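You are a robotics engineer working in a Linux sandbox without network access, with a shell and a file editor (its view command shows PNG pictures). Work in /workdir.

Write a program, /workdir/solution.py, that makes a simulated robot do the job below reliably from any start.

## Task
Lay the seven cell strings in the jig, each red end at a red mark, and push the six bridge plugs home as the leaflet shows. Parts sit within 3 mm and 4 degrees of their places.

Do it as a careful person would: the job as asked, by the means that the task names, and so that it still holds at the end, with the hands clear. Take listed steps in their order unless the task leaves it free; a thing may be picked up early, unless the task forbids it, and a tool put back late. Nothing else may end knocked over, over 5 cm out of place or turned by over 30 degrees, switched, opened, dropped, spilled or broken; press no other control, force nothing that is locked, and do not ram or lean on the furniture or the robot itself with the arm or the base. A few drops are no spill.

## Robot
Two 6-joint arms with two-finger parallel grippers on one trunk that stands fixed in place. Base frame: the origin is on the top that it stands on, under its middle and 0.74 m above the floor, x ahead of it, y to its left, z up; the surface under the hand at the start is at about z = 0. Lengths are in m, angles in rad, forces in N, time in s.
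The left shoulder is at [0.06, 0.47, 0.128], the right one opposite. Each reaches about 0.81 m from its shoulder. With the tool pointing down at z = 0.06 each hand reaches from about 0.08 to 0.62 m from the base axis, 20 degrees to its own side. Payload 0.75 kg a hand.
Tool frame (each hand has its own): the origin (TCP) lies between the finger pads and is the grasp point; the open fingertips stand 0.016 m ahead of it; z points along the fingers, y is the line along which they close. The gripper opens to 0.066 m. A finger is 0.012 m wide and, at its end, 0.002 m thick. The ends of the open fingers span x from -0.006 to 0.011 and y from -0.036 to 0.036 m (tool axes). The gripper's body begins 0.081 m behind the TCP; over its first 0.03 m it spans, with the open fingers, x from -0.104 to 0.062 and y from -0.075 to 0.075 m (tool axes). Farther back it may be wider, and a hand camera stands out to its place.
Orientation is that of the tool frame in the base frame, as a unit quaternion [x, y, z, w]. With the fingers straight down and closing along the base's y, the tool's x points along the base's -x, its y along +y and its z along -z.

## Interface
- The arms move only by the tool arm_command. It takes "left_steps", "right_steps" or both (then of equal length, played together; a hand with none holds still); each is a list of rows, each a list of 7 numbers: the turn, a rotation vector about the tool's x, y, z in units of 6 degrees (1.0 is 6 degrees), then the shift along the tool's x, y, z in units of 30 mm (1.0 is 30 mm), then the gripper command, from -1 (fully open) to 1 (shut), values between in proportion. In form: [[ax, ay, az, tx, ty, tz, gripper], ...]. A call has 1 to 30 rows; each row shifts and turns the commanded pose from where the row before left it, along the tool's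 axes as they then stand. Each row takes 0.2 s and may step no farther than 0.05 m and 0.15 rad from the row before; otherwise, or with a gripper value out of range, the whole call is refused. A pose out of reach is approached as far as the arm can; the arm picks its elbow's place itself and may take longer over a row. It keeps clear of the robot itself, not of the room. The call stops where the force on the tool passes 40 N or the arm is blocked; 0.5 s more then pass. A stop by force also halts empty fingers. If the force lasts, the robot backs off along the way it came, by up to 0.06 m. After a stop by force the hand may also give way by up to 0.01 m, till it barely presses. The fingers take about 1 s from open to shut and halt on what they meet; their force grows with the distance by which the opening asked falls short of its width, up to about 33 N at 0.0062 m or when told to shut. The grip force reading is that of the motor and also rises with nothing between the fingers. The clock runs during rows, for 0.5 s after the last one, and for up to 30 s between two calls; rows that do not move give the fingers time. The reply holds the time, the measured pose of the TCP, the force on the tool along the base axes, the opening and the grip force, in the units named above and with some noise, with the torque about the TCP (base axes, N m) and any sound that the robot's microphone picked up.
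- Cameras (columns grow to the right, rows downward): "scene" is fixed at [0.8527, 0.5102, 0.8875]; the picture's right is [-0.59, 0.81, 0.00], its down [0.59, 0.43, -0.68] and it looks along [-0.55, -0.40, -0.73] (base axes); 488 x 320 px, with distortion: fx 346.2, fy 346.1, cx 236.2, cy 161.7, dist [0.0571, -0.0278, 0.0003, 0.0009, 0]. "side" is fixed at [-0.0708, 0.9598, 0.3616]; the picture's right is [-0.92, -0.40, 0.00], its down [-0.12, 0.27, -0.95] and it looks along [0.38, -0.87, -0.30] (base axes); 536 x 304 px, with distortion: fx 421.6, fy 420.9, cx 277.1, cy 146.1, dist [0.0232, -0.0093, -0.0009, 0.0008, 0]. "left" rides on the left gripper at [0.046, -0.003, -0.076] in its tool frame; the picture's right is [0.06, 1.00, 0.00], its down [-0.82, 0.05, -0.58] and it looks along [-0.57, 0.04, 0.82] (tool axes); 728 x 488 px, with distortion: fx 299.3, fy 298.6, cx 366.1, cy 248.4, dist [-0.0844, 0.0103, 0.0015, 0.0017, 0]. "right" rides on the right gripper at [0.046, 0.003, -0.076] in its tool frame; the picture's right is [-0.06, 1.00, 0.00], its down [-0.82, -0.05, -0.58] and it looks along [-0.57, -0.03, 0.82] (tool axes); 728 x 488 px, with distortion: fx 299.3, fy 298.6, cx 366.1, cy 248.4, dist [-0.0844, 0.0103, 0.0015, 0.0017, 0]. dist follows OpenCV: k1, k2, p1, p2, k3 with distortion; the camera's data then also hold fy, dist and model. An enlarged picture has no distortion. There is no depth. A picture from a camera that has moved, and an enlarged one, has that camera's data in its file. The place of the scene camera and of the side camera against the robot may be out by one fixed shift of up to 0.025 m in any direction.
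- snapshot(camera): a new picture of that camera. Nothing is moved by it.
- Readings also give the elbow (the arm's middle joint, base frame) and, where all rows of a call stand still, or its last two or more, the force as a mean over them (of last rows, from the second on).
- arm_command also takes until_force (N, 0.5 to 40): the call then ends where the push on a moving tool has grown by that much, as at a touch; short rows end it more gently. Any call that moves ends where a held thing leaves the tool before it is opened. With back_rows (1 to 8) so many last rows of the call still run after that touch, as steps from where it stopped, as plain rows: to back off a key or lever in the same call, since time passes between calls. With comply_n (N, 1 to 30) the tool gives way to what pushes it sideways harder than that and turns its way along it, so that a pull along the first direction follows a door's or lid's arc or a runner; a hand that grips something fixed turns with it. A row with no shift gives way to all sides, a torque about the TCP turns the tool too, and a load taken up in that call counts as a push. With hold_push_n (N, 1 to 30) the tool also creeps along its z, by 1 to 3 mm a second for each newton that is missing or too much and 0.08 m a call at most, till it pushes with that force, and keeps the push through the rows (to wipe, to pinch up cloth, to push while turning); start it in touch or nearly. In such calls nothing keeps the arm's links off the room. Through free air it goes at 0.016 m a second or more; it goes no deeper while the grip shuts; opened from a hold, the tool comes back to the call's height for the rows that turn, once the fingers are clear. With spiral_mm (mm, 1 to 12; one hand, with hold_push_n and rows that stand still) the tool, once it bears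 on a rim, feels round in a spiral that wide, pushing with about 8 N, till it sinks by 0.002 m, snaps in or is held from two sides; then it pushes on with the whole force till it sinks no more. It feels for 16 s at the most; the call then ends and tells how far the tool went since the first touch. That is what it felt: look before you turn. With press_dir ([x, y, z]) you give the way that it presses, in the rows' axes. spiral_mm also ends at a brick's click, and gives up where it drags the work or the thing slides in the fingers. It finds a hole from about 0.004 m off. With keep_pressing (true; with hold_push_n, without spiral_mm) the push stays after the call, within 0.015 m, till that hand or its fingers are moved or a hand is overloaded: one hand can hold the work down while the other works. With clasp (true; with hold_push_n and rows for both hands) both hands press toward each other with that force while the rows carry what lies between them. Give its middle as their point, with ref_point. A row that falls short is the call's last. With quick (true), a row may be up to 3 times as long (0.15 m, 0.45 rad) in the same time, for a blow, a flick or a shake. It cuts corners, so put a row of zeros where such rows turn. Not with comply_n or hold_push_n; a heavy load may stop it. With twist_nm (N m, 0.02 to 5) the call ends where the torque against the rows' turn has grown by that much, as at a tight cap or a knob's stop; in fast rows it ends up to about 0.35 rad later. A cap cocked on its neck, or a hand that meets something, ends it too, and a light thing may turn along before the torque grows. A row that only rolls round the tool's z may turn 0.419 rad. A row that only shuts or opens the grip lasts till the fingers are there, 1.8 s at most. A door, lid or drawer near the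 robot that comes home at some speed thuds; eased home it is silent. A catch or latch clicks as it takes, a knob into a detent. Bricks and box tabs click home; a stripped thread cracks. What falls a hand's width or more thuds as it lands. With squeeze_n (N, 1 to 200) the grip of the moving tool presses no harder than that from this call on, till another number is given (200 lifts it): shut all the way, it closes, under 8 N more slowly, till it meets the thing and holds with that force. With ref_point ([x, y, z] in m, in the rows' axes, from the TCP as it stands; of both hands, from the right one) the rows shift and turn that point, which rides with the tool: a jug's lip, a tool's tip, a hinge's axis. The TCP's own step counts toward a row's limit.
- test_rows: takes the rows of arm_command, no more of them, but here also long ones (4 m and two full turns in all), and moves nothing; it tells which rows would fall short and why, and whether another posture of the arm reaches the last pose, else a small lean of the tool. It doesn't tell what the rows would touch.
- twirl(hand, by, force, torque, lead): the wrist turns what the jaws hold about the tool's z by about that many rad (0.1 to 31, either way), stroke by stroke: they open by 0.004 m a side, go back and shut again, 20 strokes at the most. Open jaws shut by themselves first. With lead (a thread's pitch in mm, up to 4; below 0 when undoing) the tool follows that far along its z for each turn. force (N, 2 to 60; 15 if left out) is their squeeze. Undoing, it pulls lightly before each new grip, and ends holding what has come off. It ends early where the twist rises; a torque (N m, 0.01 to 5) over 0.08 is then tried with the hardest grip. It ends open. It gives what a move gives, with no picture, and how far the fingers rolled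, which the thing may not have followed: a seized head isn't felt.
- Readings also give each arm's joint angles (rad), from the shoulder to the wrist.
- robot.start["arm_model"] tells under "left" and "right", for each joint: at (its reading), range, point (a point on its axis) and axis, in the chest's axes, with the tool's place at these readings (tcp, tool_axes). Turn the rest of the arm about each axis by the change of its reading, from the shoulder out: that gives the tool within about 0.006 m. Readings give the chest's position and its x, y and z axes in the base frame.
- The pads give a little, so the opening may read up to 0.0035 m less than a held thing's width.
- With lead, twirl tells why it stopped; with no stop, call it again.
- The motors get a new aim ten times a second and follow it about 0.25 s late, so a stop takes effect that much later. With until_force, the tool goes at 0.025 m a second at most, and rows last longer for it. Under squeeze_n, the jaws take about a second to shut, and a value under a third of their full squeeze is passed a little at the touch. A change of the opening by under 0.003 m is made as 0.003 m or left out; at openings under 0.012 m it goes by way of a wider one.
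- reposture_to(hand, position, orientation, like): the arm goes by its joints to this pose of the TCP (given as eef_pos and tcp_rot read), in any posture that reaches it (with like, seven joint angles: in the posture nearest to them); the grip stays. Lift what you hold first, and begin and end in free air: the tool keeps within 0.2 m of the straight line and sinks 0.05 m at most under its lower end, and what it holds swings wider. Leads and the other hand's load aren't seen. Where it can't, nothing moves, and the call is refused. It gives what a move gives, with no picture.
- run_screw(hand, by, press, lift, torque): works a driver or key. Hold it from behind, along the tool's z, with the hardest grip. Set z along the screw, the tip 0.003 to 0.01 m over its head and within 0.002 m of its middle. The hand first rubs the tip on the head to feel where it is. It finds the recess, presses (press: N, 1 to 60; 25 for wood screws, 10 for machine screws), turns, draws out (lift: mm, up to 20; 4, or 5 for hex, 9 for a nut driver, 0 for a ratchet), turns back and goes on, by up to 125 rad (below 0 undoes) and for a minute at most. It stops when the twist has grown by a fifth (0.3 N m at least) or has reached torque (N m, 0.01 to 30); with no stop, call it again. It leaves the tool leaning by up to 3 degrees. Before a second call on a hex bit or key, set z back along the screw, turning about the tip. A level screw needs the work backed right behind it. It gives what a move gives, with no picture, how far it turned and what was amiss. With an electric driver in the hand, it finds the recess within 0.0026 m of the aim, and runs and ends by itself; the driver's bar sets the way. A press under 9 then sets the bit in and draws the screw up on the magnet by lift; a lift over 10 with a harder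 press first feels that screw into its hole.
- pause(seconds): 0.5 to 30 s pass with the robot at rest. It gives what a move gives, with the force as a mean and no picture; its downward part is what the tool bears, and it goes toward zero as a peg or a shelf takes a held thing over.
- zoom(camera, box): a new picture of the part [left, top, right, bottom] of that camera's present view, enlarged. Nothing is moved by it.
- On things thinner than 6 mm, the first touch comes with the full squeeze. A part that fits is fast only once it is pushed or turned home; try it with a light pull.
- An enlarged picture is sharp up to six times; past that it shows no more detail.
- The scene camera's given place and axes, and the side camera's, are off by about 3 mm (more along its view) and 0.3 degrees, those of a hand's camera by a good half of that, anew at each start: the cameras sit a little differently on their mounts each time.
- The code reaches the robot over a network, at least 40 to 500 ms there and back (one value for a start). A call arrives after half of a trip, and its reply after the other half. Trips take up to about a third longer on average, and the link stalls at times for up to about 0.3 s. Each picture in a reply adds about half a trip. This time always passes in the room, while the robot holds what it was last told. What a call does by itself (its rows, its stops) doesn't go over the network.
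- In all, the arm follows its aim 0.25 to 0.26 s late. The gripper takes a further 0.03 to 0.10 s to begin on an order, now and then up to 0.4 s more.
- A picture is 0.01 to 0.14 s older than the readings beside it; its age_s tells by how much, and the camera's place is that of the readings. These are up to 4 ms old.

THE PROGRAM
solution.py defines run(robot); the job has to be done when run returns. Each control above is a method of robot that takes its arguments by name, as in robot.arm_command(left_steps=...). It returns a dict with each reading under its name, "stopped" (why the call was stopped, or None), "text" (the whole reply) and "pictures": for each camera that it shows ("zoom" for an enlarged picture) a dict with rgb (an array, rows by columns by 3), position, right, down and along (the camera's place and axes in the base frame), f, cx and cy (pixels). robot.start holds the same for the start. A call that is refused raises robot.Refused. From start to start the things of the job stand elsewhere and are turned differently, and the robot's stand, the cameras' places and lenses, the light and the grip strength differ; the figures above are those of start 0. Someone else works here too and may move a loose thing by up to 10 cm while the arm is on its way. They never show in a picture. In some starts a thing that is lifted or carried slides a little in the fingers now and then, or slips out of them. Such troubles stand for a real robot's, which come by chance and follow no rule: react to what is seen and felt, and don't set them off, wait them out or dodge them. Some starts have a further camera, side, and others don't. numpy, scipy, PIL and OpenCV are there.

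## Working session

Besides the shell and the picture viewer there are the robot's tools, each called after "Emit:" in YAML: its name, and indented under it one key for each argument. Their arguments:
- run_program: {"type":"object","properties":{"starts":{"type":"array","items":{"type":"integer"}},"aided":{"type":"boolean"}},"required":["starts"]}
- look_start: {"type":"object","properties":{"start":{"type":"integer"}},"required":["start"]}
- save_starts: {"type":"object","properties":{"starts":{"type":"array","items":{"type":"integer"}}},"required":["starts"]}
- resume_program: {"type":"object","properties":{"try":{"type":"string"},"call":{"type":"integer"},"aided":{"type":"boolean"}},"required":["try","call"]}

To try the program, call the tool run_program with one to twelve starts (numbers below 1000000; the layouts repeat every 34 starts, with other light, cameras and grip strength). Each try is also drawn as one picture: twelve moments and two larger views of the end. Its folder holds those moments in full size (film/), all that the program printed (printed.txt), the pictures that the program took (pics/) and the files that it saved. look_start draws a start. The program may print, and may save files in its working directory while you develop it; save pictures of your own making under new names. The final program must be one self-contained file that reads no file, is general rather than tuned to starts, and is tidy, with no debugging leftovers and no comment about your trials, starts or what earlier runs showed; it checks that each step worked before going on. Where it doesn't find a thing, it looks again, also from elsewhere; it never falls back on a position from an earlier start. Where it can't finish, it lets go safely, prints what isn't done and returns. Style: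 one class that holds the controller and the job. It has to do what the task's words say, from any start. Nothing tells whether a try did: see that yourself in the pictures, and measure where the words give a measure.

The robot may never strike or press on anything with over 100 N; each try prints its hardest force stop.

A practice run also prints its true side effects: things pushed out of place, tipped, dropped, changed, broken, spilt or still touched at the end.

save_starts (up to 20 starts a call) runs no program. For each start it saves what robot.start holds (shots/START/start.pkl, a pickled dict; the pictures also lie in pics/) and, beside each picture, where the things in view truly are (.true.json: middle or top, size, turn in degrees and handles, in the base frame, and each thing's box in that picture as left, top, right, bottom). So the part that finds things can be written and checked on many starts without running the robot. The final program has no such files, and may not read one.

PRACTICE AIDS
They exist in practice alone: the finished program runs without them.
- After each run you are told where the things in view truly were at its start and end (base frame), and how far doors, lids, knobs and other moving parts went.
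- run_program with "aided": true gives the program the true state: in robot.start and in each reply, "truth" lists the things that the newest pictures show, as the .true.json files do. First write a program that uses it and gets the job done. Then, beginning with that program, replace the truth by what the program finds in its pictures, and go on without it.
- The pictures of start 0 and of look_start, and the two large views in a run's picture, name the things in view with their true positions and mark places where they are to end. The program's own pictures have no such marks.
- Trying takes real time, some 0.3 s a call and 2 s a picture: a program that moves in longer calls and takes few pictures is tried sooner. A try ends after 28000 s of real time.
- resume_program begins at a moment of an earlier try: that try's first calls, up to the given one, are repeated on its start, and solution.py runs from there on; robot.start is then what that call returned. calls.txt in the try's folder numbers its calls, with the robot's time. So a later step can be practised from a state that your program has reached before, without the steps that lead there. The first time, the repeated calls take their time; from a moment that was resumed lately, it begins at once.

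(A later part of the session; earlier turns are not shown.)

```bash
cd /workdir && cat src/e_work.py src/f_job.py src/z_run.py
```

```text
    # ------------------------------------------------------------ handling

    def measure(self, arm, thing, margin=0.02):
        """An enlarged view of a thing and its fit there, or None in its place if the thing isn't as expected."""
        frame = self.where(thing)
        view = self.look(arm, corners(thing.kind, frame, margin))
        result = self.fit(view, thing, frame, np.repeat([0.003, 0.05], 3), 0.007)
        result = self.fit(view, thing, result.pose, np.repeat([0.003, 0.05], 3))
        if result.share < 0.7 and arm.held is thing:
            pivot = self.tool(arm) @ pose(TIP - 0.004 * Z)
            guesses = pivot @ spin(Y, np.arange(-48, 49, 4) * DEG) @ inv(pivot) @ frame
            result = self.identify(view, thing, guesses, 0.012) or result
        if result.share < 0.55 or result.count < 20:
            return view, None
        if arm.held is thing:
            arm.grip = arm.mount @ result.frame
        return view, result

    def jig_in(self, view):
        """The jig's pose as a view shows it, which takes out what is left of the arm's error at that place."""
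        result = self.fit(view, self.jig, self.jig.pose, np.full(6, 1e-4), 0.004)
        return result.pose if result.share > 0.6 and result.count > 15 else self.jig.pose

    def pick(self, hop):
        """Takes a part and lifts it. Tells whether it is in the hand."""
        arm, thing = hop.arm, hop.thing
        thing.pose, width = hop.source, WIDTH[thing.kind]
        arm.opening = width + 0.016
        if not (self.clear_way(arm) and self.go(arm, raised(thing.pose @ hop.grasp, HOVER))):
            return False
        self.observe(arm)
        moved = twist(inv(hop.source) @ thing.pose)
        if thing.lost or norm(moved[:3]) > 0.025 or norm(moved[3:]) > 0.4:
            return False
        result = self.measure(arm, thing)[1]
        if result is None:
            thing.lost = True
            return False
        thing.pose = result.pose
        tool = thing.pose @ hop.grasp
        room, opening = self.room(arm, tool[None], width, self.obstacles(arm, thing))
        if room[0] < 0.0005:
            return False
        arm.opening = opening[0]
        if (self.settle(arm, raised(tool, 0.016)) and self.shift(arm, -0.016 * Z)
                and self.settle(arm, tool, 0.0015, 2) and self.set_opening(arm, 0)
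                and abs(arm.width + 0.0012 - width) < 0.003):
            arm.held, arm.grip = thing, inv(self.tool(arm)) @ thing.pose
            self.shift(arm, HOVER * Z)
            if arm.held:
                self.measure(arm, thing)
            return arm.held is thing
        self.let_go(arm, opening[0])
        return False

    def let_go(self, arm, opening):
        """Opens the fingers and lifts them clear."""
        if arm.held:
            arm.held.pose, arm.held = self.where(arm.held), None
        self.set_opening(arm, opening)
        self.shift(arm, 0.018 * Z)
        arm.opening = max(opening, 0.046)
        self.shift(arm, 0.022 * Z, 0.015)

    def put(self, hop):
        """Puts the held part where a hop takes it, and lets go once it is there. Tells whether it came that far."""
        arm, thing, target = hop.arm, hop.thing, hop.target
        if not (self.clear_way(arm) and self.go(arm, raised(target, 0.022) @ inv(arm.grip))) or not arm.held:
            return False
        view, result = self.measure(arm, thing, 0.03)
        jig = self.jig_in(view) if hop.stop else self.jig.pose
        target = jig @ inv(self.jig.pose) @ target
        room, opening = self.room(arm, (target @ inv(arm.grip))[None], WIDTH[thing.kind], self.obstacles(arm))
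        if result is None:
            self.set_down()
        if result is None or room[0] < 0:
            return False
        if hop.stop is None:
            there = self.lower(arm, target)
        elif thing.kind == 'string':
            there = self.lay(arm, target)
        else:
            there = self.insert(arm, target)
        if not there or not arm.held:
            self.shift(arm, 0.025 * Z)
            return False
        self.let_go(arm, opening[0])
        thing.goal = hop.stop if hop.stop and self.sits(arm, thing, hop.stop) else None
        return True

    def lower(self, arm, target, height=0.005, points=NIL):
        """Lines the held part up over a pose and lowers it straight down until it bears lightly."""
        return (self.settle(arm, raised(target, height) @ inv(arm.grip), 0.0007, 6, apply(arm.grip, points))
                and self.shift(arm, (target - self.where(arm.held))[2, 3] * Z - 0.0007 * Z, 0.004))

    def lay(self, arm, target):
        """Sets the string's held end into its lane first, a little short of the rail, and slides it back to it."""
        end = np.sign(inv(arm.grip)[0, 3])
        pivot = pose(0.085 * end * X)
        entry = target @ pose(-0.0015 * end * X) @ pivot @ spin(Y, 1.2 * DEG * end) @ inv(pivot)
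        return (self.lower(arm, entry, 0.008, np.outer([0.08, -0.03], end * X))
                and self.shift(arm, 0.002 * end * target[:3, 0]))

    def insert(self, arm, target):
        """Feels the plug's pins into their sockets. Tells whether they have sunk in."""
        thing, tips = arm.held, apply(arm.grip, np.outer(SIGNS, PIN_Y * Y) - PIN_LENGTH * Z)
        if not self.settle(arm, raised(target, PIN_LENGTH - LOOSE + 0.002) @ inv(arm.grip), 0.0009, 5, tips):
            return False
        self.bear(arm, 10, 3, spiral_mm=4)
        if not arm.held:
            return False
        self.measure(arm, thing)
        miss = twist(inv(target) @ self.where(thing))
        return miss[2] < 0.005 and norm(miss[:2]) < 0.004 and norm(miss[3:]) < 0.2

    def plugged(self, thing, goal):
        """Whether a plug stands with its pins in a goal's sockets."""
        there = inv(self.jig.pose @ goal.place) @ thing.pose
        return there[2, 2] > 0.98 and abs(there[1, 1]) > 0.98 and norm(there[:2, 3]) < 0.004 and there[2, 3] < 0.01

    def sits(self, arm, thing, goal, height=0.0018):
        """Measures a part against the jig in one picture. Tells whether it sits at its goal."""
        view, result = self.measure(arm, thing, 0.03)
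        if result is None:
            return False
        thing.pose = self.jig.pose @ inv(self.jig_in(view)) @ result.pose
        points = corners(thing.kind, pose())[:8:2]
        misses = abs(apply(inv(self.jig.pose @ goal.place) @ thing.pose @ TWINS[thing.kind], points) - points)
        return bool((misses < [0.0024, 0.0024, height]).all((1, 2)).any())

    def examine(self, thing, goal):
        """Looks at a part from close by and aslant, from two sides if need be, and notes whether it sits."""
        thing.goal = None
        for side in (0, 1.5):
            arm = self.turn_camera(thing.pose[:3, 3], 0.15, side, 50 * DEG)
            if arm and self.sits(arm, thing, goal):
                thing.goal = goal
                return
        if arm:
            self.observe(arm)

    def push_home(self, thing, goal):
        """Presses a plug that stands in its sockets with the shut fingertips."""
        arm, tool = self.touches(thing, apply(self.jig.pose @ goal.place, (0.024 + LOOSE) * Z))
        if arm and self.clear_way(arm):
            arm.opening = 0
            if self.go(arm, raised(tool, 0.018)) and self.settle(arm, raised(tool, 0.003), 0.0012):
                for force in (24, 30):
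                    if 'snap' in self.bear(arm, force, 10):
                        break
                self.shift(arm, 0.025 * Z)
                thing.pose = raised(thing.pose, RAIL_HEIGHT - thing.pose[2, 3])
        self.examine(thing, goal)

    def drag(self, things):
        """Slides a part that can't be taken where it is, with the shut fingertips on top of it."""
        def top(part):
            box = corners(part.kind, part.pose)[8:16] if part.kind == 'string' else corners(part.kind, part.pose)[:8]
            return np.r_[box.mean(0)[:2], box[:, 2].max()]

        for thing, way in self.drags(things)[:25]:
            arm, tool = self.touches(thing, top(thing), way)
            if arm:
                break
        else:
            return
        before, arm.opening = top(thing), 0.046
        if not (self.clear_way(arm) and self.go(arm, raised(tool, HOVER))):
            return
        self.observe(arm)
        if thing.lost or norm(top(thing) - before) > 0.02:
            return
        self.set_opening(arm, 0)
        if self.settle(arm, pose(top(thing) - before + 0.003 * Z) @ tool, 0.0012):
            self.bear(arm, 4, 7, way)
            thing.pose = pose((self.tool(arm) - pose(top(thing) - before) @ tool)[:3, 3] * [1, 1, 0]) @ thing.pose
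        self.shift(arm, HOVER * Z)
        self.set_opening(arm, OPEN)
        self.observe(arm)

    def set_down(self):
        """Lays whatever is in a hand on a free spot of the table, as nearly at rest as the grip allows."""
        for arm in self.arms:
            if not arm.held:
                continue
            thing, spots = arm.held, self.free_spots(arm.held.kind)[::8]
            here = self.where(thing)
            frames = pose(spots[:, :3, 3] * [1, 1, 0] - here[:3, 3] * [1, 1, 0]
                          - corners(thing.kind, here)[:, 2].min() * Z) @ here
            frames = frames[self.room(arm, frames @ inv(arm.grip), WIDTH[thing.kind], self.obstacles(arm))[0] > 0.003]
            if len(frames):
                target = frames[norm(frames[:, :3, 3] - here[:3, 3], axis=1).argmin()]
                if self.go(arm, raised(target, 0.02) @ inv(arm.grip)) and arm.held:
                    self.lower(arm, target)
            self.let_go(arm, WIDTH[thing.kind] + 0.016)
            thing.lost = True

    def find_lost(self):
        """Looks for the things that aren't where they were, and forgets those that can't be found."""
        self.survey({thing.kind for thing in self.things if thing.lost})
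        self.things = [thing for thing in self.things if not thing.lost]

    # ------------------------------------------------------------ the job

    def set_goals(self):
        """The places of the parts in the jig's frame, in the leaflet's order."""
        self.goals = [SimpleNamespace(kind='string', name=f'the string of lane {lane + 1}',
                                      place=pose([0, lane_y(lane), -LANE_DEPTH], np.pi * (red_side(lane) < 0) * Z))
                      for lane in (0, 2, 4, 6, 1, 3, 5)]
        self.goals += [SimpleNamespace(kind='plug', name=f'bridge plug {k + 1}', place=pose(centre))
                       for k, centre in enumerate(socket_centres())]

    def occupant(self, goal):
        """The part that lies about at a goal, if there is one."""
        for thing in self.all(goal.kind):
            there = inv(self.jig.pose @ goal.place) @ thing.pose
            if not thing.lost and not any(arm.held is thing for arm in self.arms) and norm(there[:3, 3]) < 0.02:
                return thing
        return None

    def prepare(self):
        """Calibrates the arms and finds everything on the table. Tells whether the work can begin."""
        for arm in self.arms:
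            self.resync(arm)
        views = []
        for arm in self.arms:
            own = self.learn_arm(arm)
            if not own:
                return False
            views += own
        for view in views:
            self.chart(view)
        self.find_wall()
        self.find_white('leaflet', views)
        self.survey(('leaflet', 'holder', 'string', 'plug'))
        return True

    def fill(self, goal):
        """Works at a goal until a part has been seen to sit there. Tells whether one does."""
        searched = False
        for _ in range(20):
            held = [arm.held for arm in self.arms if arm.held]
            if not held and any(thing.lost for thing in self.things):
                self.find_lost()
            if any(thing.goal is goal for thing in self.things):
                return True
            occupant = self.occupant(goal)
            if not held and occupant and goal.kind == 'plug' and self.plugged(occupant, goal):
                self.push_home(occupant, goal)
                continue
            free = [thing for thing in self.all(goal.kind) if thing.goal is None and not thing.lost]
            things = held or [thing for thing in free if thing is occupant] or [
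                thing for thing in free if self.over_jig(thing.pose[:3, 3])] or free
            if not things:
                if searched:
                    break
                searched = True
                self.survey([goal.kind])
                continue
            hop = self.plan(goal, things)
            if hop is None:
                self.set_down() if held else self.drag(things)
            elif held and not self.put(hop):
                self.failures.append((hop.arm, hop.target @ hop.grasp))
            elif not held and not self.pick(hop):
                self.failures.append((hop.arm, hop.source @ hop.grasp))
        self.set_down()
        return any(thing.goal is goal for thing in self.things)

    def inspect(self):
        """Looks at every part in the jig once more; those that don't sit right lose their goals."""
        for side in SIGNS:
            arm = self.turn_camera(apply(self.jig.pose, [0, side * 0.07, 0]), 0.27)
            doubtful = [thing for thing in self.things if thing.goal and side * (thing.goal.place[1, 3] + MM) > 0
                        and not (arm and self.sits(arm, thing, thing.goal, 0.004))]
            for thing in doubtful:
                self.examine(thing, thing.goal)

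    def run(self):
        try:
            if self.prepare():
                for _ in range(3):
                    for goal in self.goals:
                        self.fill(goal)
                    self.inspect()
                    if sum(thing.goal is not None for thing in self.things) == len(self.goals):
                        break
        except self.robot.Refused as refusal:
            print('The robot refused a move:', refusal)
        finally:
            self.set_down()
            for arm in self.arms:
                self.park(arm)
        undone = [goal.name for goal in self.goals if not any(thing.goal is goal for thing in self.things)]
        print('Not done: ' + ', '.join(undone) if undone else 'All strings are laid and all plugs are home.')


def run(robot):
    StringJob(robot).run()
```

```bash
cd /workdir && cat src/c_find.py src/d_plan.py
```

```text
    # ------------------------------------------------------------ finding things

    def add(self, kind, frame):
        """Notes a thing that has been found: the nearest lost one of its kind, or a new one."""
        lost = [thing for thing in self.all(kind) if thing.lost]
        if lost:
            thing = min(lost, key=lambda t: norm(t.pose[:3, 3] - frame[:3, 3]))
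        else:
            thing = SimpleNamespace(kind=kind)
            self.things.append(thing)
        thing.pose, thing.lost, thing.goal = frame, False, None
        return thing

    def all(self, *kinds):
        return [thing for thing in self.things if thing.kind in kinds]

    def missing(self, kind):
        return sum(not thing.lost for thing in self.all(kind)) < COUNT.get(kind, 1)

    def boxes(self, things):
        return [(self.where(thing) @ pose(box[:3]), box[3:]) for thing in things for box in BOXES[thing.kind]]

    def chart(self, view):
        """Enters on the map where a view shows the bare table and where something white."""
        points = apply(inv(view.pose), CELLS)
        seen = in_frame(view, points) & (norm(points, axis=-1) < 3.5 * view.pose[2, 3])
        tint = colours(sample(view.image, project(view, points)))
        self.teal |= ndimage.binary_opening(seen & tint.teal)
        self.white |= seen & tint.white

    def white_patch(self, half, yaws, allowed):
        """The pose of the white rectangle on the map that is best surrounded by bare table."""
        value = np.where(self.teal, -1.0, self.white)
        for frame, size in self.boxes(self.all('jig', 'leaflet')):
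            value[box_distance(CELLS + 0.01 * Z, frame, size) < 0.015] = -0.5
        span = int(norm(half) / CELL) + 4
        around = np.moveaxis(np.mgrid[-span:span + 1, -span:span + 1], 0, -1) * CELL
        best, best_score = None, 0.8
        for yaw in yaws:
            beyond = (abs(around @ spin(Z, yaw)[:2, :2]) - half).max(-1)
            inside, rim = beyond < 0, (beyond >= 0) & (beyond < 0.015)
            score = cv2.filter2D(value, -1, inside / inside.sum() - rim / rim.sum()) * allowed
            if score.max() > best_score:
                best, best_score = pose(CELLS.reshape(-1, 3)[score.argmax()], yaw * Z), score.max()
        return best

    def find_white(self, kind, views):
        """Looks on the map for the leaflet or the holder, and confirms it in the views."""
        ahead = CELLS[..., 0] - self.jig.pose[0, 3]
        if kind == 'leaflet':
            guess = self.white_patch((0.03, 0.21), np.arange(-16, 17, 2) * DEG, (ahead > 0.12) & (ahead < 0.36))
            turn = pose(-0.03 * X, LEAFLET_LEAN * Y)
        else:
            guess = self.white_patch((0.09, 0.04), np.arange(0, 180, 4) * DEG, CELLS[..., 1] > self.wall)
            turn = pose()
        if guess is None:
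            return
        thing, frame, count = SimpleNamespace(kind=kind), guess @ turn, 0
        for view in views:
            result = self.fit(view, thing, frame, [0.02, 0.02, 0.001, 0.005, 0.005, 0.08], 0.03)
            if result.share > 0.55 and result.count > max(count, 35):
                frame, count = self.rested(view, kind, result.pose), result.count
        if count:
            self.add(kind, frame)

    def find_wall(self):
        """The wall stands along the table's right edge."""
        bare = self.teal[(CELLS[:, 0, 0] > 0.15) & (CELLS[:, 0, 0] < 0.6)]
        wide = np.flatnonzero(bare.sum(0) > 12)
        self.wall = min(self.wall, CELLS[0, wide[0], 1]) if len(wide) else self.wall

    def over_jig(self, point):
        return box_distance(point, self.jig.pose, np.array([0.122, 0.17, 1])) < 0

    def rested(self, view, kind, frame):
        """Moves a fitted pose along the line of sight onto the table or the holder, if it is nearly there."""
        low = np.sort(corners(kind, frame)[:8, 2])[:4].mean() if kind != 'leaflet' else frame[2, 3]
        level = HOLDER_HEIGHT if kind == 'plug' and frame[2, 2] > 0.9 else 0
        if abs(low - level) > 0.007 or self.over_jig(frame[:3, 3]):
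            return frame
        ray = frame[:3, 3] - view.pose[:3, 3]
        return pose(ray * (level - low) / ray[2]) @ frame

    def identify(self, view, thing, guesses, search):
        """The best fit of a part that is about at one of the guessed poses, or None."""
        kind, scores = thing.kind, []
        for guess in guesses:
            frame = inv(view.pose) @ guess
            seen = visible(view, frame, self.model(thing, guess), view.fingers)
            scores.append(best_shift(view, frame, seen, search * view.focal[0] / frame[2, 3])[1] if len(seen) else 0)
        best, best_worth = None, 0
        for k in np.argsort(scores)[::-1][:6]:
            result = self.fit(view, thing, guesses[k], [0.01, 0.01, 0.01, 0.06, 0.06, 0.15], search)
            result = self.fit(view, thing, result.pose, [0.004, 0.004, 0.004, 0.04, 0.04, 0.06])
            worth = result.count - 1.5 * (result.seen - result.count)
            if result.share > 0.65 and result.count > 0.2 * len(EDGES[kind]) and worth > best_worth:
                best, best_worth = result, worth
        return best

    def string_at(self, view, pixel):
        """Fits a string whose red cube is at a pixel, on the table or on top of the jig."""
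        cells = grid(range(-138, -12, 9), (-13, 0, 13), (-18,))[:, :3]
        guesses = []
        for level in (0, RAIL_HEIGHT, RAIL_HEIGHT + 0.015):
            frames = pose(cast(view, pixel, level + 0.021)[0], np.outer(np.arange(360) * DEG, Z))
            blue = colours(sample(view.image, project(view, apply(inv(view.pose) @ frames, cells)))).blue
            blue = ndimage.gaussian_filter1d(blue.clip(0, 0.1).mean(1), 2, mode='wrap')
            if blue.max() > 0.03:
                guesses += [frames[(blue.argmax() + k) % 360] @ pose([-CUBE_X, 0, -0.021]) for k in (-3, 0, 3)]
        if guesses:
            view = self.look(view.arm, corners('string', guesses[1], 0.025))
            return self.identify(view, SimpleNamespace(kind='string'), guesses, 0.012)
        return None

    def plug_at(self, view, pixel):
        """Fits a plug whose body is at a pixel, however it rests."""
        over_jig = self.over_jig(cast(view, pixel, RAIL_HEIGHT)[0])
        guesses = [pose(cast(view, pixel, max(height, over_jig * 0.03))[0], yaw * DEG * Z) @ rest @ pose(-0.012 * Z)
                   for rest, height in PLUG_RESTS for yaw in range(0, 180 if abs(rest[2, 2]) > 0.5 else 360, 15)]
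        view = self.look(view.arm, corners('plug', guesses[0], 0.025))
        return self.identify(view, SimpleNamespace(kind='plug'), guesses, 0.012)

    def discover(self, view):
        """Examines the red and the yellow patches of a view that nothing known accounts for."""
        tint = colours(view.image)
        for kind, mask, examine in (('string', tint.red, self.string_at), ('plug', tint.yellow, self.plug_at)):
            if not self.missing(kind):
                continue
            tried = list(apply(self.jig.pose, MARKS)) if kind == 'string' else []
            for pixel, depth in zip(*patch_middles(mask)):
                spot, foot = cast(view, pixel, RAIL_HEIGHT)[0], cast(view, pixel, -0.005)
                away = norm(spot - view.pose[:3, 3])
                known = [thing for thing in self.all(kind, 'leaflet') if not thing.lost]
                covers = [(inv(view.pose) @ frame, box_faces(half + 0.003)) for frame, half in self.boxes(known)]
                if (self.missing(kind) and depth * away / view.focal[0] > 0.003 and away < min(0.5, 2.2 * view.pose[2, 3])
                        and all(norm(spot - other) > 0.012 for other in tried)
                        and not hidden(apply(inv(view.pose), foot), covers)[0]):
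                    tried.append(spot)
                    result = examine(view, pixel)
                    if result:
                        self.add(kind, self.rested(view, kind, result.pose))

    def observe(self, arm):
        """Takes a picture, follows up the loose things near the hand, and looks out for the missing ones."""
        view = self.look(arm)
        self.chart(view)
        for thing in self.all('holder', 'string', 'plug'):
            if thing.lost or any(a.held is thing for a in self.arms) or norm(thing.pose[:3, 3] - view.pose[:3, 3]) > 0.25:
                continue
            result = self.fit(view, thing, thing.pose, [0.004, 0.004, 0.001, 0.02, 0.02, 0.04], 0.005)
            if result.seen < 0.2 * len(EDGES[thing.kind]):
                continue
            if result.share < 0.3:
                thing.lost, thing.goal = True, None
            elif result.share > 0.6 and thing.goal is None:
                thing.pose = self.rested(view, thing.kind, result.pose)
        if self.missing('holder'):
            self.find_white('holder', [view])
        self.discover(view)
        return view

    def turn_camera(self, target, distance, side=0.0, slant=0.0):
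        """Brings a camera to where it sees a point past the fingers, if it can from that side and at that slant."""
        options = []
        for arm in self.arms:
            if arm.held:
                continue
            way = target - arm.shoulder
            tilt, turn = np.array(list(product((12, 25, 40, 55), range(-135, 136, 45)))).T * DEG
            tools = np.array([downward(NIL, np.arctan2(way[1], way[0]) + a, t - 14 * DEG) for t, a in zip(tilt, turn)])
            tools[:, :3, 3] = target - apply(tools @ arm.mount, distance * unit(np.array([[0, -0.38, 1]])))[:, 0]
            q, ok = self.reach(arm, tools)
            boxes = self.obstacles(arm, alone=True)
            ok &= np.minimum(self.body_gap(arm, q, boxes), self.finger_gap(tools, OPEN, boxes)) > 0.015
            cost = abs(tilt - slant) + 0.15 * abs(turn - side) + 2 * norm(way)
            options += [(c, arm, tool) for c, tool in zip(cost[ok], tools[ok])]
        for _, arm, tool in sorted(options, key=lambda option: option[0])[:3]:
            arm.opening = OPEN
            if self.clear_way(arm) and self.go(arm, tool):
                return arm
        return None

    def survey(self, kinds):
        """Looks over the table, from other sides if need be, until no thing of these kinds is missing."""
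        reached = np.min([norm(CELLS - arm.shoulder * [1, 1, 0], axis=-1) for arm in self.arms], 0)
        views = []
        for side, distance in ((0, 0.33), (np.pi / 2, 0.27), (-np.pi / 2, 0.22)):
            unseen = (reached < 0.74) & (reached > 0.1) & (CELLS[..., 0] > 0.08) & (abs(CELLS[..., 1]) < 0.62)
            for frame, half in self.boxes(self.all('leaflet')):
                unseen &= box_distance(CELLS, frame, half) > 0.03
            while any(map(self.missing, kinds)):
                worth = ndimage.uniform_filter(1.0 * unseen, 25) * unseen
                if worth.max() < 0.25:
                    break
                for thing in self.all(*kinds):
                    if thing.lost:
                        worth *= 0.1 + np.exp(-norm(CELLS - thing.pose[:3, 3], axis=-1) / 0.1)
                target = CELLS.reshape(-1, 3)[(ndimage.gaussian_filter(worth, 6) * unseen).argmax()]
                unseen &= norm(CELLS - target, axis=-1) > 0.07
                arm = self.turn_camera(target, distance, side)
                if arm:
                    views.append(self.observe(arm))
                    self.find_wall()
                    if self.missing('leaflet'):
                        self.find_white('leaflet', views)
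                    points = apply(inv(views[-1].pose), CELLS[unseen])
                    unseen[unseen] = ~(in_frame(views[-1], points, 45) & ~hidden(points, views[-1].fingers)
                                       & (points[:, 1] < 0) & (norm(points, axis=1) < 1.45 * views[-1].pose[2, 3]))

    # ------------------------------------------------------------ planning

    def obstacles(self, arm, skip=None, alone=False):
        """Boxes (frame, half size) that the arm has to keep clear of, the table first; alone leaves out the other arm."""
        boxes = [(pose([0.3, 0, -0.5]), np.array([2, 2, 0.5])),
                 (pose([0.3, self.wall - 0.5, 0.5]), np.array([1, 0.5, 1])),
                 (pose(), np.array([0.045, 0.045, 0.05])),
                 (spin(Y, -0.2) @ pose([0, 0, 0.3]), np.array([0.035, 0.03, 0.3]))]
        for each in self.arms:
            boxes += [(pose(each.shoulder * [1, 1, 0], turn * Z), np.array(half))
                      for turn in (0, np.pi / 4) for half in ([0.075, 0.075, 0.02], [0.05, 0.05, 0.17])]
        if not alone:
            other = self.other(arm)
            elbow, tool = links(other.shoulder, other.q + other.offset)
            boxes.append((tool @ pose([-0.02, 0, -0.1]), np.array([0.09, 0.08, 0.12])))
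            boxes += [(pose(p), np.full(3, 0.04)) for p in np.linspace(elbow, apply(tool, -HAND * Z), 5)]
        return boxes + self.boxes([thing for thing in self.things if thing is not arm.held and thing is not skip])

    @staticmethod
    def body_gap(arm, q, boxes):
        """The least gap round the gripper's body and the arm at true joint angles q."""
        elbow, tool = links(arm.shoulder, q)
        corner = arm.shoulder + (spin(Z, q[:, 0]) @ spin(Y, q[:, 1]))[:, :3, 2] * UPPER_ARM[2]
        limbs = np.concatenate([corner[None], np.linspace(elbow, tool[:, :3, 3] - HAND * tool[:, :3, 2], 6)])
        return np.minimum(ball_clearance(apply(tool, HAND_BALLS[:, :3]), HAND_BALLS[:, 3], boxes),
                          ball_clearance(limbs.swapaxes(0, 1), 0.05, boxes))

    @staticmethod
    def finger_gap(tools, opening, boxes):
        return ball_clearance(apply(tools, np.concatenate(finger_points(opening))), 0.0, boxes)

    @staticmethod
    def load_gap(kind, frames, boxes):
        return ball_clearance(apply(frames, CARRIED_BALLS[kind][:, :3]), CARRIED_BALLS[kind][:, 3], boxes)

    @staticmethod
    def reach(arm, tool):
        """True joint angles for tool poses, and whether each is well within range and away from the arm's own foot."""
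        q = joints_for(arm.shoulder, tool)
        body = tool[..., :2, 3] - 0.1 * tool[..., :2, 2] - arm.shoulder[:2]
        return q, ((q > JOINT_LOW) & (q < JOINT_HIGH)).all(-1) & (norm(body, axis=-1) > 0.19)

    def setbacks(self, arm, tools):
        """How often the arm has failed at about each of the tool poses."""
        return sum((norm(tools[..., :3, 3] - tool[:3, 3], axis=-1) < 0.015)
                   & (norm(tools[..., :3, :3] - tool[:3, :3], axis=(-1, -2)) < 0.2)
                   for who, tool in self.failures if who is arm)

    def room(self, arm, tools, width, boxes):
        """How much room the hand has to come down to each tool pose round a thing, and the opening that gives most."""
        room, opening = np.full(len(tools), -1.0), np.zeros(len(tools))
        rows = np.flatnonzero((tools[:, 2, 2] < -0.5) & (norm(tools[:, :3, 3] - arm.shoulder, axis=1) < 0.8))
        for height in (HOVER, 0):
            if len(rows):
                q, ok = self.reach(arm, raised(tools[rows], height))
                rows, q = rows[ok], q[ok]
        if len(rows):
            body = self.body_gap(arm, q, boxes) - 0.002
            extras = np.array([0.016, 0.011, 0.007] if width else [0])
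            slack = np.array([np.minimum(self.finger_gap(tools[rows], width + extra, boxes[1:]), extra / 2 or 0.008)
                              for extra in extras])
            room[rows], opening[rows] = np.minimum(body, slack.max(0)), width + extras[slack.argmax(0)]
        return room, opening

    def routes(self, arm, start, goal):
        """Ways between two sets of true joint angles, each as legs: up, across and down; the lowest first."""
        ends = links(arm.shoulder, np.array([start, goal]))[1]
        part = np.linspace(0, 1, 25)[:, None]
        swung = links(arm.shoulder, start + part * (goal - start))[1]
        flat = ends[0, :3, 3] + part * (ends[1, :3, 3] - ends[0, :3, 3])
        bowed = flat + np.sin(np.pi * part) * [0.06, 0, 0]
        for height, track in product((0, 0.075, 0.1, 0.13, 0.17, 0.22, 0.28), (flat, swung[:, :3, 3], bowed)):
            across = swung.copy()
            across[:, :2, 3] = track[:, :2]
            across[:, 2, 3] = np.maximum(flat[:, 2], height)
            legs = [self.straight(arm, ends[0], across[0], 8), joints_for(arm.shoulder, across),
                    self.straight(arm, across[-1], ends[1], 8)]
            path = np.vstack(legs)
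            if abs(np.diff(path, axis=0)).max() < 0.6 and ((path > JOINT_LOW - 0.3) & (path < JOINT_HIGH + 0.08)).all():
                yield [leg for leg in legs if abs(leg[-1] - leg[0]).max() > 0.002]

    def go(self, arm, goal):
        """Moves through free air to a tool pose. Tells whether it got there."""
        boxes = self.obstacles(arm)
        best, best_slack = None, -0.012
        for legs in self.routes(arm, arm.q + arm.offset, joints_for(arm.shoulder, goal)):
            if not legs:
                return True
            path = np.vstack([self.timed(arm, leg, 0.012) for leg in legs])
            tools = links(arm.shoulder, path)[1]
            gap = np.minimum(self.body_gap(arm, path, boxes), self.finger_gap(tools, max(arm.opening, arm.width), boxes))
            if arm.held:
                gap = np.minimum(gap, self.load_gap(arm.held.kind, tools @ arm.grip, boxes))
            steps = np.r_[0, np.cumsum(abs(np.diff(path, axis=0)).max(1))]
            wanted = np.minimum(0.016, np.minimum(gap[0] + 0.04 * steps, gap[-1] + 0.04 * (steps[-1] - steps)) - 0.002)
            slack = (gap - wanted).min()
            if slack > best_slack:
                best, best_slack = legs, slack
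            if slack >= 0:
                break
        return best is not None and self.travel(arm, best)

    def park(self, arm):
        spot = downward([0.33, arm.side * 0.43, 0.19])
        return norm(self.tool(arm)[:3, 3] - spot[:3, 3]) < 0.03 or self.go(arm, spot)

    def clear_way(self, arm):
        """Takes the other arm out of this one's way."""
        other = self.other(arm)
        return other.side * self.tool(other)[1, 3] > 0.36 or self.park(other)

    def table(self):
        """The cells of the map that lie well inside the table's edges."""
        return ndimage.binary_erosion(ndimage.binary_fill_holes(ndimage.binary_closing(self.teal, iterations=6)),
                                      iterations=8)

    def holds(self, kind):
        return [SimpleNamespace(arm=arm, grasp=grasp, cost=cost) for arm in self.arms for grasp, cost in GRASPS[kind]]

    def free_spots(self, kind):
        """Poses in which a part can be laid down on the bare table."""
        boxes = self.obstacles(self.left, alone=True)[1:]
        places = CELLS[::9, ::9][self.table()[::9, ::9]]
        rest = pose() if kind == 'string' else raised(PLUG_RESTS[0][0] @ pose(-0.012 * Z), 0.006)
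        spots = (pose(places[:, None], np.outer(np.arange(8) * np.pi / 4, Z)) @ rest).reshape(-1, 4, 4)
        return spots[self.load_gap(kind, spots, boxes) > 0.025]

    def hop_costs(self, kind, frames, holds, skip=None):
        """For each pose of a part and each hold (arm, grasp, cost): what it costs to take or leave the part there,
        and the pose that goes with that cost, among those which look alike."""
        twins = frames[:, None] @ TWINS[kind]
        costs = np.zeros(twins.shape[:2] + (len(holds),))
        for arm in self.arms:
            own = [k for k, hold in enumerate(holds) if hold.arm is arm]
            tools = twins[:, :, None] @ np.array([holds[k].grasp for k in own])
            room = self.room(arm, tools.reshape(-1, 4, 4), WIDTH[kind], self.obstacles(arm, skip, alone=True))[0]
            cost = np.where(room > 0.002, 0.004 / room.clip(0.002) - 0.5, np.inf)
            strain = 3 * (0.76 + tools[..., 2, 2]).clip(0) + 6 * (norm(tools[..., :3, 3] - arm.shoulder, axis=-1) - 0.56).clip(0)
            costs[:, :, own] = cost.reshape(tools.shape[:3]) + strain + 0.7 * self.setbacks(arm, tools)
        return costs.min(1), twins[np.arange(len(frames))[:, None], costs.argmin(1)]

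    def plan(self, goal, things):
        """The first hop of the cheapest way to bring one of the things to a goal, or None.

        A hop is one pick and one put with one arm. Where no single hop will do, the part is passed on by way of the
        table or of a free socket.
        """
        kind = goal.kind
        holds = self.holds(kind)
        holds += [SimpleNamespace(arm=arm, grasp=inv(arm.grip), cost=0.0) for arm in self.arms if arm.held]
        hold_cost = np.array([hold.cost for hold in holds])
        picks = []
        for thing in things:
            costs, frames = self.hop_costs(kind, self.where(thing)[None], holds, thing)
            if any(arm.held for arm in self.arms):
                costs[0, :-1], costs[0, -1] = np.inf, 0
            wrong_side = kind == 'string' and (thing.pose[1, 3] > self.jig.pose[1, 3]) != (goal.place[1, 3] > -LANE_PITCH / 2)
            picks.append((thing, costs[0] + hold_cost + 1.0 * wrong_side, frames[0]))
        stops = [goal]
        for relayed in (False, True):
            if relayed:
                stops += [other for other in self.goals if other.kind == kind == 'plug' and other is not goal
                          and self.occupant(other) is None]
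            frames = np.array([self.jig.pose @ stop.place @ pose(LOOSE * (kind == 'plug') * Z) for stop in stops])
            if relayed:
                frames = np.concatenate([frames, self.free_spots(kind)])
            costs, twins = self.hop_costs(kind, frames, holds, things[0] if len(things) == 1 else None)
            detour = 1.5 + 2 * norm(frames[:, :3, 3] - frames[0, :3, 3], axis=1) + (np.arange(len(frames)) < len(stops))
            onward = np.r_[0, np.full(len(frames) - 1, np.inf)]
            for _ in range(3 * relayed):
                by_hold = (costs + onward[:, None]).min(0) + hold_cost
                onward[1:] = (costs + by_hold)[1:, :2 * len(GRASPS[kind])].min(1) + detour[1:]
            totals = costs + onward[:, None]
            thing, cost, taken = min(picks, key=lambda pick: (pick[1] + totals).min())
            stop, hold = np.unravel_index((cost + totals).argmin(), totals.shape)
            if cost[hold] + totals[stop, hold] < (np.inf if relayed else 3):
                return SimpleNamespace(thing=thing, arm=holds[hold].arm, grasp=holds[hold].grasp, source=taken[hold],
                                       target=twins[stop, hold], stop=stops[stop] if stop < len(stops) else None,
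                                       cost=cost[hold] + totals[stop, hold])
        return None

    def touches(self, thing, point, way=NIL):
        """The best arm and tool pose for putting the shut fingertips on a point of a thing and taking it along a way."""
        options = []
        for arm in self.arms:
            yaw, lean = np.array(list(product(range(0, 360, 30), (0, 15, -15, 30, 45)))).T * DEG
            tools = np.array([downward(point, a, b) @ pose(-TIP - 0.0048 * np.sign(b) * X) for a, b in zip(yaw, lean)])
            boxes = self.obstacles(arm, thing, alone=True)
            room = np.min([self.room(arm, pose(k * way) @ tools, 0, boxes)[0] for k in (0, 0.5, 1)], 0)
            cost = 2 * abs(lean) + 0.3 * abs(np.sin(yaw)) - 100 * room + 3 * norm(point - arm.shoulder)
            cost += 0.5 * self.setbacks(arm, tools)
            options += [(c, arm, tool) for c, tool in zip(cost[room > 0.002], tools[room > 0.002])]
        return min(options, key=lambda option: option[0])[1:] if options else (None, None)

    def drags(self, things):
        """Ways (thing, shift) to slide one of the things to where it is easier to take, the best first."""
        options = []
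        ways = np.array([length * spin(Z, a * DEG)[:3, 0] for length in (0.025, 0.05, 0.08) for a in range(0, 360, 20)])
        for thing in things:
            boxes = self.obstacles(self.left, thing, alone=True)[1:]
            gaps = np.array([self.load_gap(thing.kind, pose(k * ways) @ thing.pose, boxes) for k in np.linspace(0, 1, 9)])
            ends = pose(ways) @ thing.pose
            cell = np.round((ends[:, :2, 3] - CELLS[0, 0, :2]) / CELL).astype(int).clip(0, np.array(self.teal.shape) - 1)
            away = np.min([norm(ends[:, :3, 3] - arm.shoulder, axis=1) for arm in self.arms], 0)
            cost = (self.hop_costs(thing.kind, ends, self.holds(thing.kind), thing)[0].min(1).clip(None, 3)
                    - 30 * gaps[-1] + 6 * norm(ways, axis=1) + 10 * (away - 0.5).clip(0) + ~self.table()[tuple(cell.T)]
                    + 400 * (np.minimum(gaps[0], 0.004) - gaps.min(0)).clip(0))
            options += [(c, thing, way) for c, way in zip(cost, ways)]
        return [option[1:] for option in sorted(options, key=lambda option: option[0])]
```

```bash
cd /workdir && cat dev/common.py dev/trace.py dev/p4.py dev/p5.py; cat sub.py off.py; ls runs
```

```text
import pickle, time
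np.set_printoptions(precision=2, suppress=True, linewidth=190)
def mmdeg(T): return twist(T)*np.repeat([1e3,1/DEG],3)
def true_pose(t):
    yaw=np.radians(t['yaw']+90); c=np.array(t['centre'])
    if 'string' in t['name']: return 'string',pose([c[0],c[1],c[2]-.0105],yaw*Z)
    if t['name']=='bridge plug':
        if t['tilt']>45: return 'plug',pose(c,yaw*Z)@spin(Y,-np.pi/2)@pose(-.0045*Z)
        return 'plug',pose(c,yaw*Z)@pose(-.0045*Z)
    if 'holder' in t['name']: return 'holder',pose([c[0],c[1],0],(yaw-np.pi/2)*Z)
    if 'leaflet' in t['name']: return 'leaflet',pose([c[0],c[1],0],yaw*Z)@pose(-.0965*X,LEAFLET_LEAN*Y)
    return None,None
def overlay(job,view,thing,res):
    im=view.image[...,:3].astype(np.uint8).copy()
    e=visible(view,res.frame,job.model(thing,res.pose),job.solids(view,thing))
    if len(e):
        _,px,ac=edge_pixels(view,res.frame,e); sc=(view.focal[0]/300)**.7; off,f=find_edges(view,px,ac,e[:,15:19],1.5*sc)
        for u,o in zip(px,f&(abs(off)<.8*sc)): cv2.circle(im,tuple(np.round(u*16).astype(int)),20,(0,255,0) if o else (255,0,255),-1,cv2.LINE_AA,4)
    return im[...,::-1].copy()
def near(j,kind,xy): return min((t for t in j.things if t.kind==kind),key=lambda t:norm(t.pose[:2,3]-xy))
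_n=[0]
def shot(j,v,*pairs):
    im=v.image[...,2::-1].astype(np.uint8)
    for t,r in pairs:
        o=overlay(j,v,t,r); im=np.where((o!=v.image[...,2::-1]).any(2)[...,None],o,im)
    _n[0]+=1; cv2.imwrite(f's{_n[0]}.png',im)
def sound(j): return ' '.join(l for l in j.reply['text'].split('\n') if not l.startswith(('left','right','time','chest')))
def restore(robot,path):
    j=StringJob.__new__(StringJob); d=pickle.load(open('/workdir/runs/'+path,'rb'))[0]; j.__dict__.update(d); j.robot=robot; j.read(robot.start); return j
def truth_near(j,arm,p):
    r=j.robot.snapshot(camera=arm.name); T=r.get('truth'); T=T['things'] if isinstance(T,dict) else T
    T=[t for t in T or [] if t['name']=='bridge plug']
    if not T: return None
    t=min(T,key=lambda t:norm(np.array(t['centre'])[:2]-p[:2])); return t['centre'],t['yaw'],t['tilt'],t['foot_top_z']
import traceback
def run(robot):
    np.set_printoptions(precision=1); j=StringJob(robot); F=open('trace.txt','w'); depth=[0]; stats=dict(); V=[]
    def log(*a): print(f"{j.reply.get('time',0):6.1f}",' '*depth[0],*a,file=F,flush=True)
    def P(T): return f"{T[:3,3]*1e3}"
    def wrap(name,before=None,after=None):
        f=getattr(j,name)
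        def g(*a,**k):
            if before: log(name,before(*a,**k)); stats[name]=stats.get(name,0)+1
            depth[0]+=1
            try: r=f(*a,**k)
            finally: depth[0]-=1
            if after:
                m=after(r,*a,**k)
                if m is not None: log(name,'->',m)
            return r
        setattr(j,name,g)
    def hop(h): return 'None' if h is None else f"{h.arm.name} {P(h.source)} > {P(h.target)} lean {np.degrees(np.arctan2(h.grasp[0,2],-h.grasp[2,2])):.0f} cost {h.cost:.2f} {h.stop and h.stop.name}"
    def save(name='state.pkl'):
        d={k:v for k,v in j.__dict__.items() if not callable(v)}; pickle.dump((d|dict(robot=None,reply=None),[],None),open(name,'wb'))
    def rel(t,g):
        return min((mmdeg(inv(j.jig.pose@g.place)@t.pose@w) for w in TWINS[t.kind]),key=lambda e:norm(e[3:]))
    last=[None]; look=j.look
    def logged(arm,around=None):
        v=look(arm,around); last[0]=v; v.n=len(V); V.append(0); return v
    j.look=logged
    def bad(v,t,r,tag):
        _n[0]+=1; cv2.imwrite(f'bad{_n[0]}_{tag}.jpg',overlay(j,v,t,r)); return f'bad{_n[0]}'
    def measured(r,arm,t,*a):
        v,res=r
        if res is None: return 'FAIL '+bad(v,t,SimpleNamespace(frame=inv(v.pose)@j.where(t),pose=j.where(t)),'measure')
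        return f"{res.share:.2f} {res.count} {mmdeg(inv(pre[0])@res.pose)}"+(' '+bad(v,t,res,'low') if res.share<.7 else '')
    pre=[None]; meas=j.measure
    def m2(arm,t,*a): pre[0]=j.where(t); return meas(arm,t,*a)
    j.measure=m2
    wrap('measure',None,measured)
    wrap('prepare',None,lambda r:(save('start.pkl'),r,{k:len(j.all(k)) for k in BOXES})[1:])
    wrap('fill',lambda g:'== '+g.name,lambda r,g:None if r else 'FAILED')
    wrap('plan',None,lambda r,*a:'NO PLAN' if r is None else None)
    wrap('pick',hop,lambda r,h:f"{r} w {h.arm.width}"); wrap('put',hop)
    wrap('go',None,lambda r,a,g:None if r else f'FAILED {a.name} {P(j.tool(a))} {P(g)}')
    wrap('play_rows',None,lambda r,a,*x,**k:(f"{k.get('hold_push_n','')} F {a.force} {sound(j)[:170]}") if r['stopped'] or 'heard' in r['text'] or 'hold_push_n' in k else None)
    wrap('settle',None,lambda r,a,g,*x:None if norm((j.tool(a)-g)[:3,3])<.0018 else f"{r} off {(j.tool(a)-g)[:3,3]*1e3}")
    wrap('lower',None,lambda r,a,g,*x:a.held and f"{mmdeg(inv(g)@j.where(a.held))}")
    wrap('lay',None,lambda r,a,g:a.held and f"{mmdeg(inv(g)@j.where(a.held))}")
    wrap('insert',None,lambda r,a,g:f"{r} {a.held and mmdeg(inv(g)@j.where(a.held))}")
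    wrap('sits',None,lambda r,a,t,g,*x:f"{r} {rel(t,g)}")
    wrap('add',None,lambda r,k,T:f"{k} {P(T)} z {T[2,:3]}")
    wrap('push_home',lambda t,g:''); wrap('examine',lambda t,g:g.name); wrap('drag',lambda ts:' '.join(P(t.pose) for t in ts)); wrap('inspect',lambda:'')
    wrap('find_lost',lambda:' '.join(t.kind+P(t.pose) for t in j.things if t.lost)); wrap('survey',lambda k:k)
    sd=j.set_down
    def sd2():
        if any(a.held for a in j.arms): log('SET DOWN'); stats['set_down']=stats.get('set_down',0)+1
        return sd()
    j.set_down=sd2
    try: j.run()
    finally: save(); print(stats,len(V),'pics')
STIFF=np.array([50,240,220,10,37,10.4])
def torques(arm,q,point,force):
    T=links(arm.shoulder,q+1e-6*np.r_[np.zeros((1,6)),np.eye(6)])[1]; p=apply(T,point[None])[:,0]
    return (p[1:]-p[0])@force/1e-6
def press(j,a,tool,point,forces,log,follow=0):
    for f in forces:
        q=joints_for(a.shoulder,raised(tool,(apply(j.tool(a),point)-apply(tool,point))[2]))
        tau=torques(a,q,point,-f*Z); q=q-a.offset; sag,fr=j.play(a,q)
        if follow: q[4]=a.q[4]
        aim=q+sag+tau/STIFF+fr*np.tanh(tau/.5)
        fm=links(a.shoulder,np.linspace(a.aim,aim,4))[1]
        j.play_rows(a,np.r_[twist(inv(fm[:-1])@fm[1:]),np.zeros((1,6))]); a.aim=aim
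        log(f'  f {f} tip {(apply(j.tool(a),point)-apply(tool,point))*1e3} rot {twist(j.tool(a)@inv(tool))[3:]/DEG} q-ref {(a.q-q)*1e3} F {a.force} {sound(j)[:80]}')
        if 'snap' in j.reply['text'] or j.reply['stopped']: break
    j.resync(a)
    return 'snap' in j.reply['text']
def run(robot):
    np.set_printoptions(precision=1); j=restore(robot,'019_start1/start.pkl'); F=open('trace.txt','w')
    def log(*a): print(*a,file=F,flush=True)
    G=[g for g in j.goals if g.kind=='plug']
    for gi,off,inhand in ((0,(0,1.5),(6,10)),(1,(1.5,0),()),(3,(-1,1),(6,10,14,18,22,26)),(4,(0,0),(6,10))):
        g=G[gi]; hop=j.plan(g,[t for t in j.all('plug') if t.goal is None]); a=hop.arm; t=hop.thing
        log('==',g.name,a.name,'lean',round(np.degrees(np.arctan2(hop.grasp[0,2],-hop.grasp[2,2]))),j.pick(hop))
        hop=j.plan(g,[t]); place=inv(j.jig.pose)@raised(hop.target,-LOOSE)
        j.go(a,raised(hop.target,.022)@inv(a.grip)); TP=pose(-PIN_LENGTH*Z)
        def see():
            v,r=j.measure(a,t,.015); home=j.jig_in(v)@place
            return home,mmdeg(pose(-home[:3,3])@j.where(t)@TP@inv(home)@pose(home[:3,3]))
        tips=lambda:apply(a.grip,np.outer(SIGNS,PIN_Y*Y)-PIN_LENGTH*Z)
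        home,e=see(); c=np.r_[off,0]*MM
        j.settle(a,pose(c+(PIN_LENGTH+.002)*Z)@home@inv(a.grip),.0006,5,tips()); home,e=see(); log('hover',e)
        for k in range(8):
            j.glide(a,pose(c+(PIN_LENGTH-.0065)*Z)@home@inv(a.grip),.004); home,e=see(); log('down',c*1e3,e,a.force)
            if e[2]<-3.5: break
            c[:2]-=e[:2]*MM*.8
        log(truth_near(j,a,home[:3,3]))
        if inhand:
            up=pose(j.where(t)[:3,3]-home[:3,3])@home
            up=pose((j.where(t)@TP)[:3,3]-(home@TP)[:3,3])@home
            press(j,a,up@inv(a.grip),apply(a.grip,-.01*Z),inhand,log); home,e=see(); log('pushed',e,truth_near(j,a,home[:3,3]))
        j.let_go(a,.042); j.sits(a,t,g); log('released',mmdeg(inv(j.jig.pose@place)@t.pose),truth_near(j,a,home[:3,3]))
        if t.pose[2,3]-j.jig.pose[2,3]>.001:
            top=apply(t.pose,.024*Z); opts=[]
            for b in j.arms:
                for lean in (0,5,10,15,20):
                    T=downward(top,heading(j.jig.pose),lean*DEG)@pose(-TIP); q,ok=j.reach(b,np.array([raised(T,.02),raised(T,-.01)]))
                    if ok.all() and q[:,2].min()>.6: opts.append((lean+.1*(b is not a),b,T))
            lean,b,T=min(opts,key=lambda o:o[0]); log('press with',b.name,lean)
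            j.clear_way(b); b.opening=.046; j.go(b,raised(T,.02)); v,r=j.measure(b,t); T=pose(apply(r.pose,.024*Z)-top)@T; log('top moved',(apply(r.pose,.024*Z)-top)*1e3)
            j.set_opening(b,.016); j.settle(b,raised(T,.003),.0007); j.shift(b,-.003*Z,.003)
            press(j,b,T,TIP,(4,8,12,15,18,21,24,27,27),log); j.shift(b,.02*Z); j.set_opening(b,.05)
            j.sits(b,t,g); log('pressed',mmdeg(inv(j.jig.pose@place)@t.pose),truth_near(j,b,home[:3,3]))
        t.goal=g
    for a in j.arms: j.park(a)
def run(robot):
    np.set_printoptions(precision=1); j=restore(robot,'019_start1/start.pkl'); LOG=[]
    for a in j.arms: j.resync(a); a.held=None; a.opening=OPEN
    a=j.right; j.shift(a,.04*Z)
    G=[g for g in j.goals if g.kind=='plug']; P=j.all('plug')
    for t,g,h in zip([near(j,'plug',xy) for xy in ((.427,-.276),(.429,-.338),(.431,-.4),(.577,-.224))],(G[0],G[1],G[3],G[4]),(0,.004,0,.01)): t.pose=raised(j.jig.pose@g.place,h); t.goal=g
    for gi in (0,3):
        t=[t for t in P if t.goal is G[gi]][0]
        for yaw,lean,d in ((0,0,.02),(0,20,.02),(0,35,.015),(0,-35,.02),(180,0,.02),(180,25,.02),(60,15,.03),(90,30,.04),(0,0,.07),(30,30,.07)):
            T=downward(apply(t.pose,.024*Z),yaw*DEG,lean*DEG)@pose(-TIP-d*Z)
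            if not j.reach(a,T)[1] or not j.go(a,T): continue
            v,r=j.measure(a,t,.03); J=j.jig_in(v)
            print(gi,yaw,lean,d,r and (round(r.share,2),r.count,mmdeg(inv(J@G[gi].place)@r.pose)))
            w=SimpleNamespace(**v.__dict__); w.image=v.image[...,:3].astype(np.uint8); w.arm=None; w.smoothed={}; LOG.append((w,J@G[gi].place,j.solids(v,t),(gi,yaw,lean,d)))
    pickle.dump(LOG,open('log.pkl','wb')); j.park(a)
def sub(f,a,b):
    s=open(f).read(); assert s.count(a)==1,(f,a[:60],s.count(a)); open(f,'w').write(s.replace(a,b))
def between(f,a,b,new):
    s=open(f).read(); i=s.index(a); k=s.index(b,i) if b else len(s); open(f,'w').write(s[:i]+new+s[k:])
import json,pickle,sys
from job import *
exec(open('dev/common.py').read())
def load(path):
    j=StringJob.__new__(StringJob); j.__dict__.update(pickle.load(open('runs/'+path,'rb'))[0]); return j
def view_of(j,arm,png,width=None):
    d=json.load(open(png[:-3]+'json')); d['rgb']=cv2.imread(png)[...,::-1].copy()
    if width is not None: arm.width=width
    j.robot=SimpleNamespace(snapshot=lambda camera:{'pictures':{camera:d}})
    v=j.look(arm); arm.q=v.q; return v
import glob,os
def pic_of(run,call):
    calls=[l.split() for l in open(f'runs/{run}/calls.txt')]; idx=[int(c[0]) for c in calls if c[-1] in('zoom','snapshot')]
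    fs=sorted((f for f in glob.glob(f'runs/{run}/pics/*.png') if not os.path.basename(f).startswith('000')),key=lambda f:int(os.path.basename(f).split('_')[0]))
    return fs[idx.index(call)-len(idx)]
003_start0
004_start0
005_start0
006_start0
007_start0
008_start0
009_start0
010_start0
011_start0
011_start1
011_start2
011_start3
012_start1
013_start0
014_start0
015_start0
016_start0
016_start1
017_start1
018_start1
019_start1
020_start1
021_start1
022_start1
023_start1
024_start1
025_start1
026_start1
```

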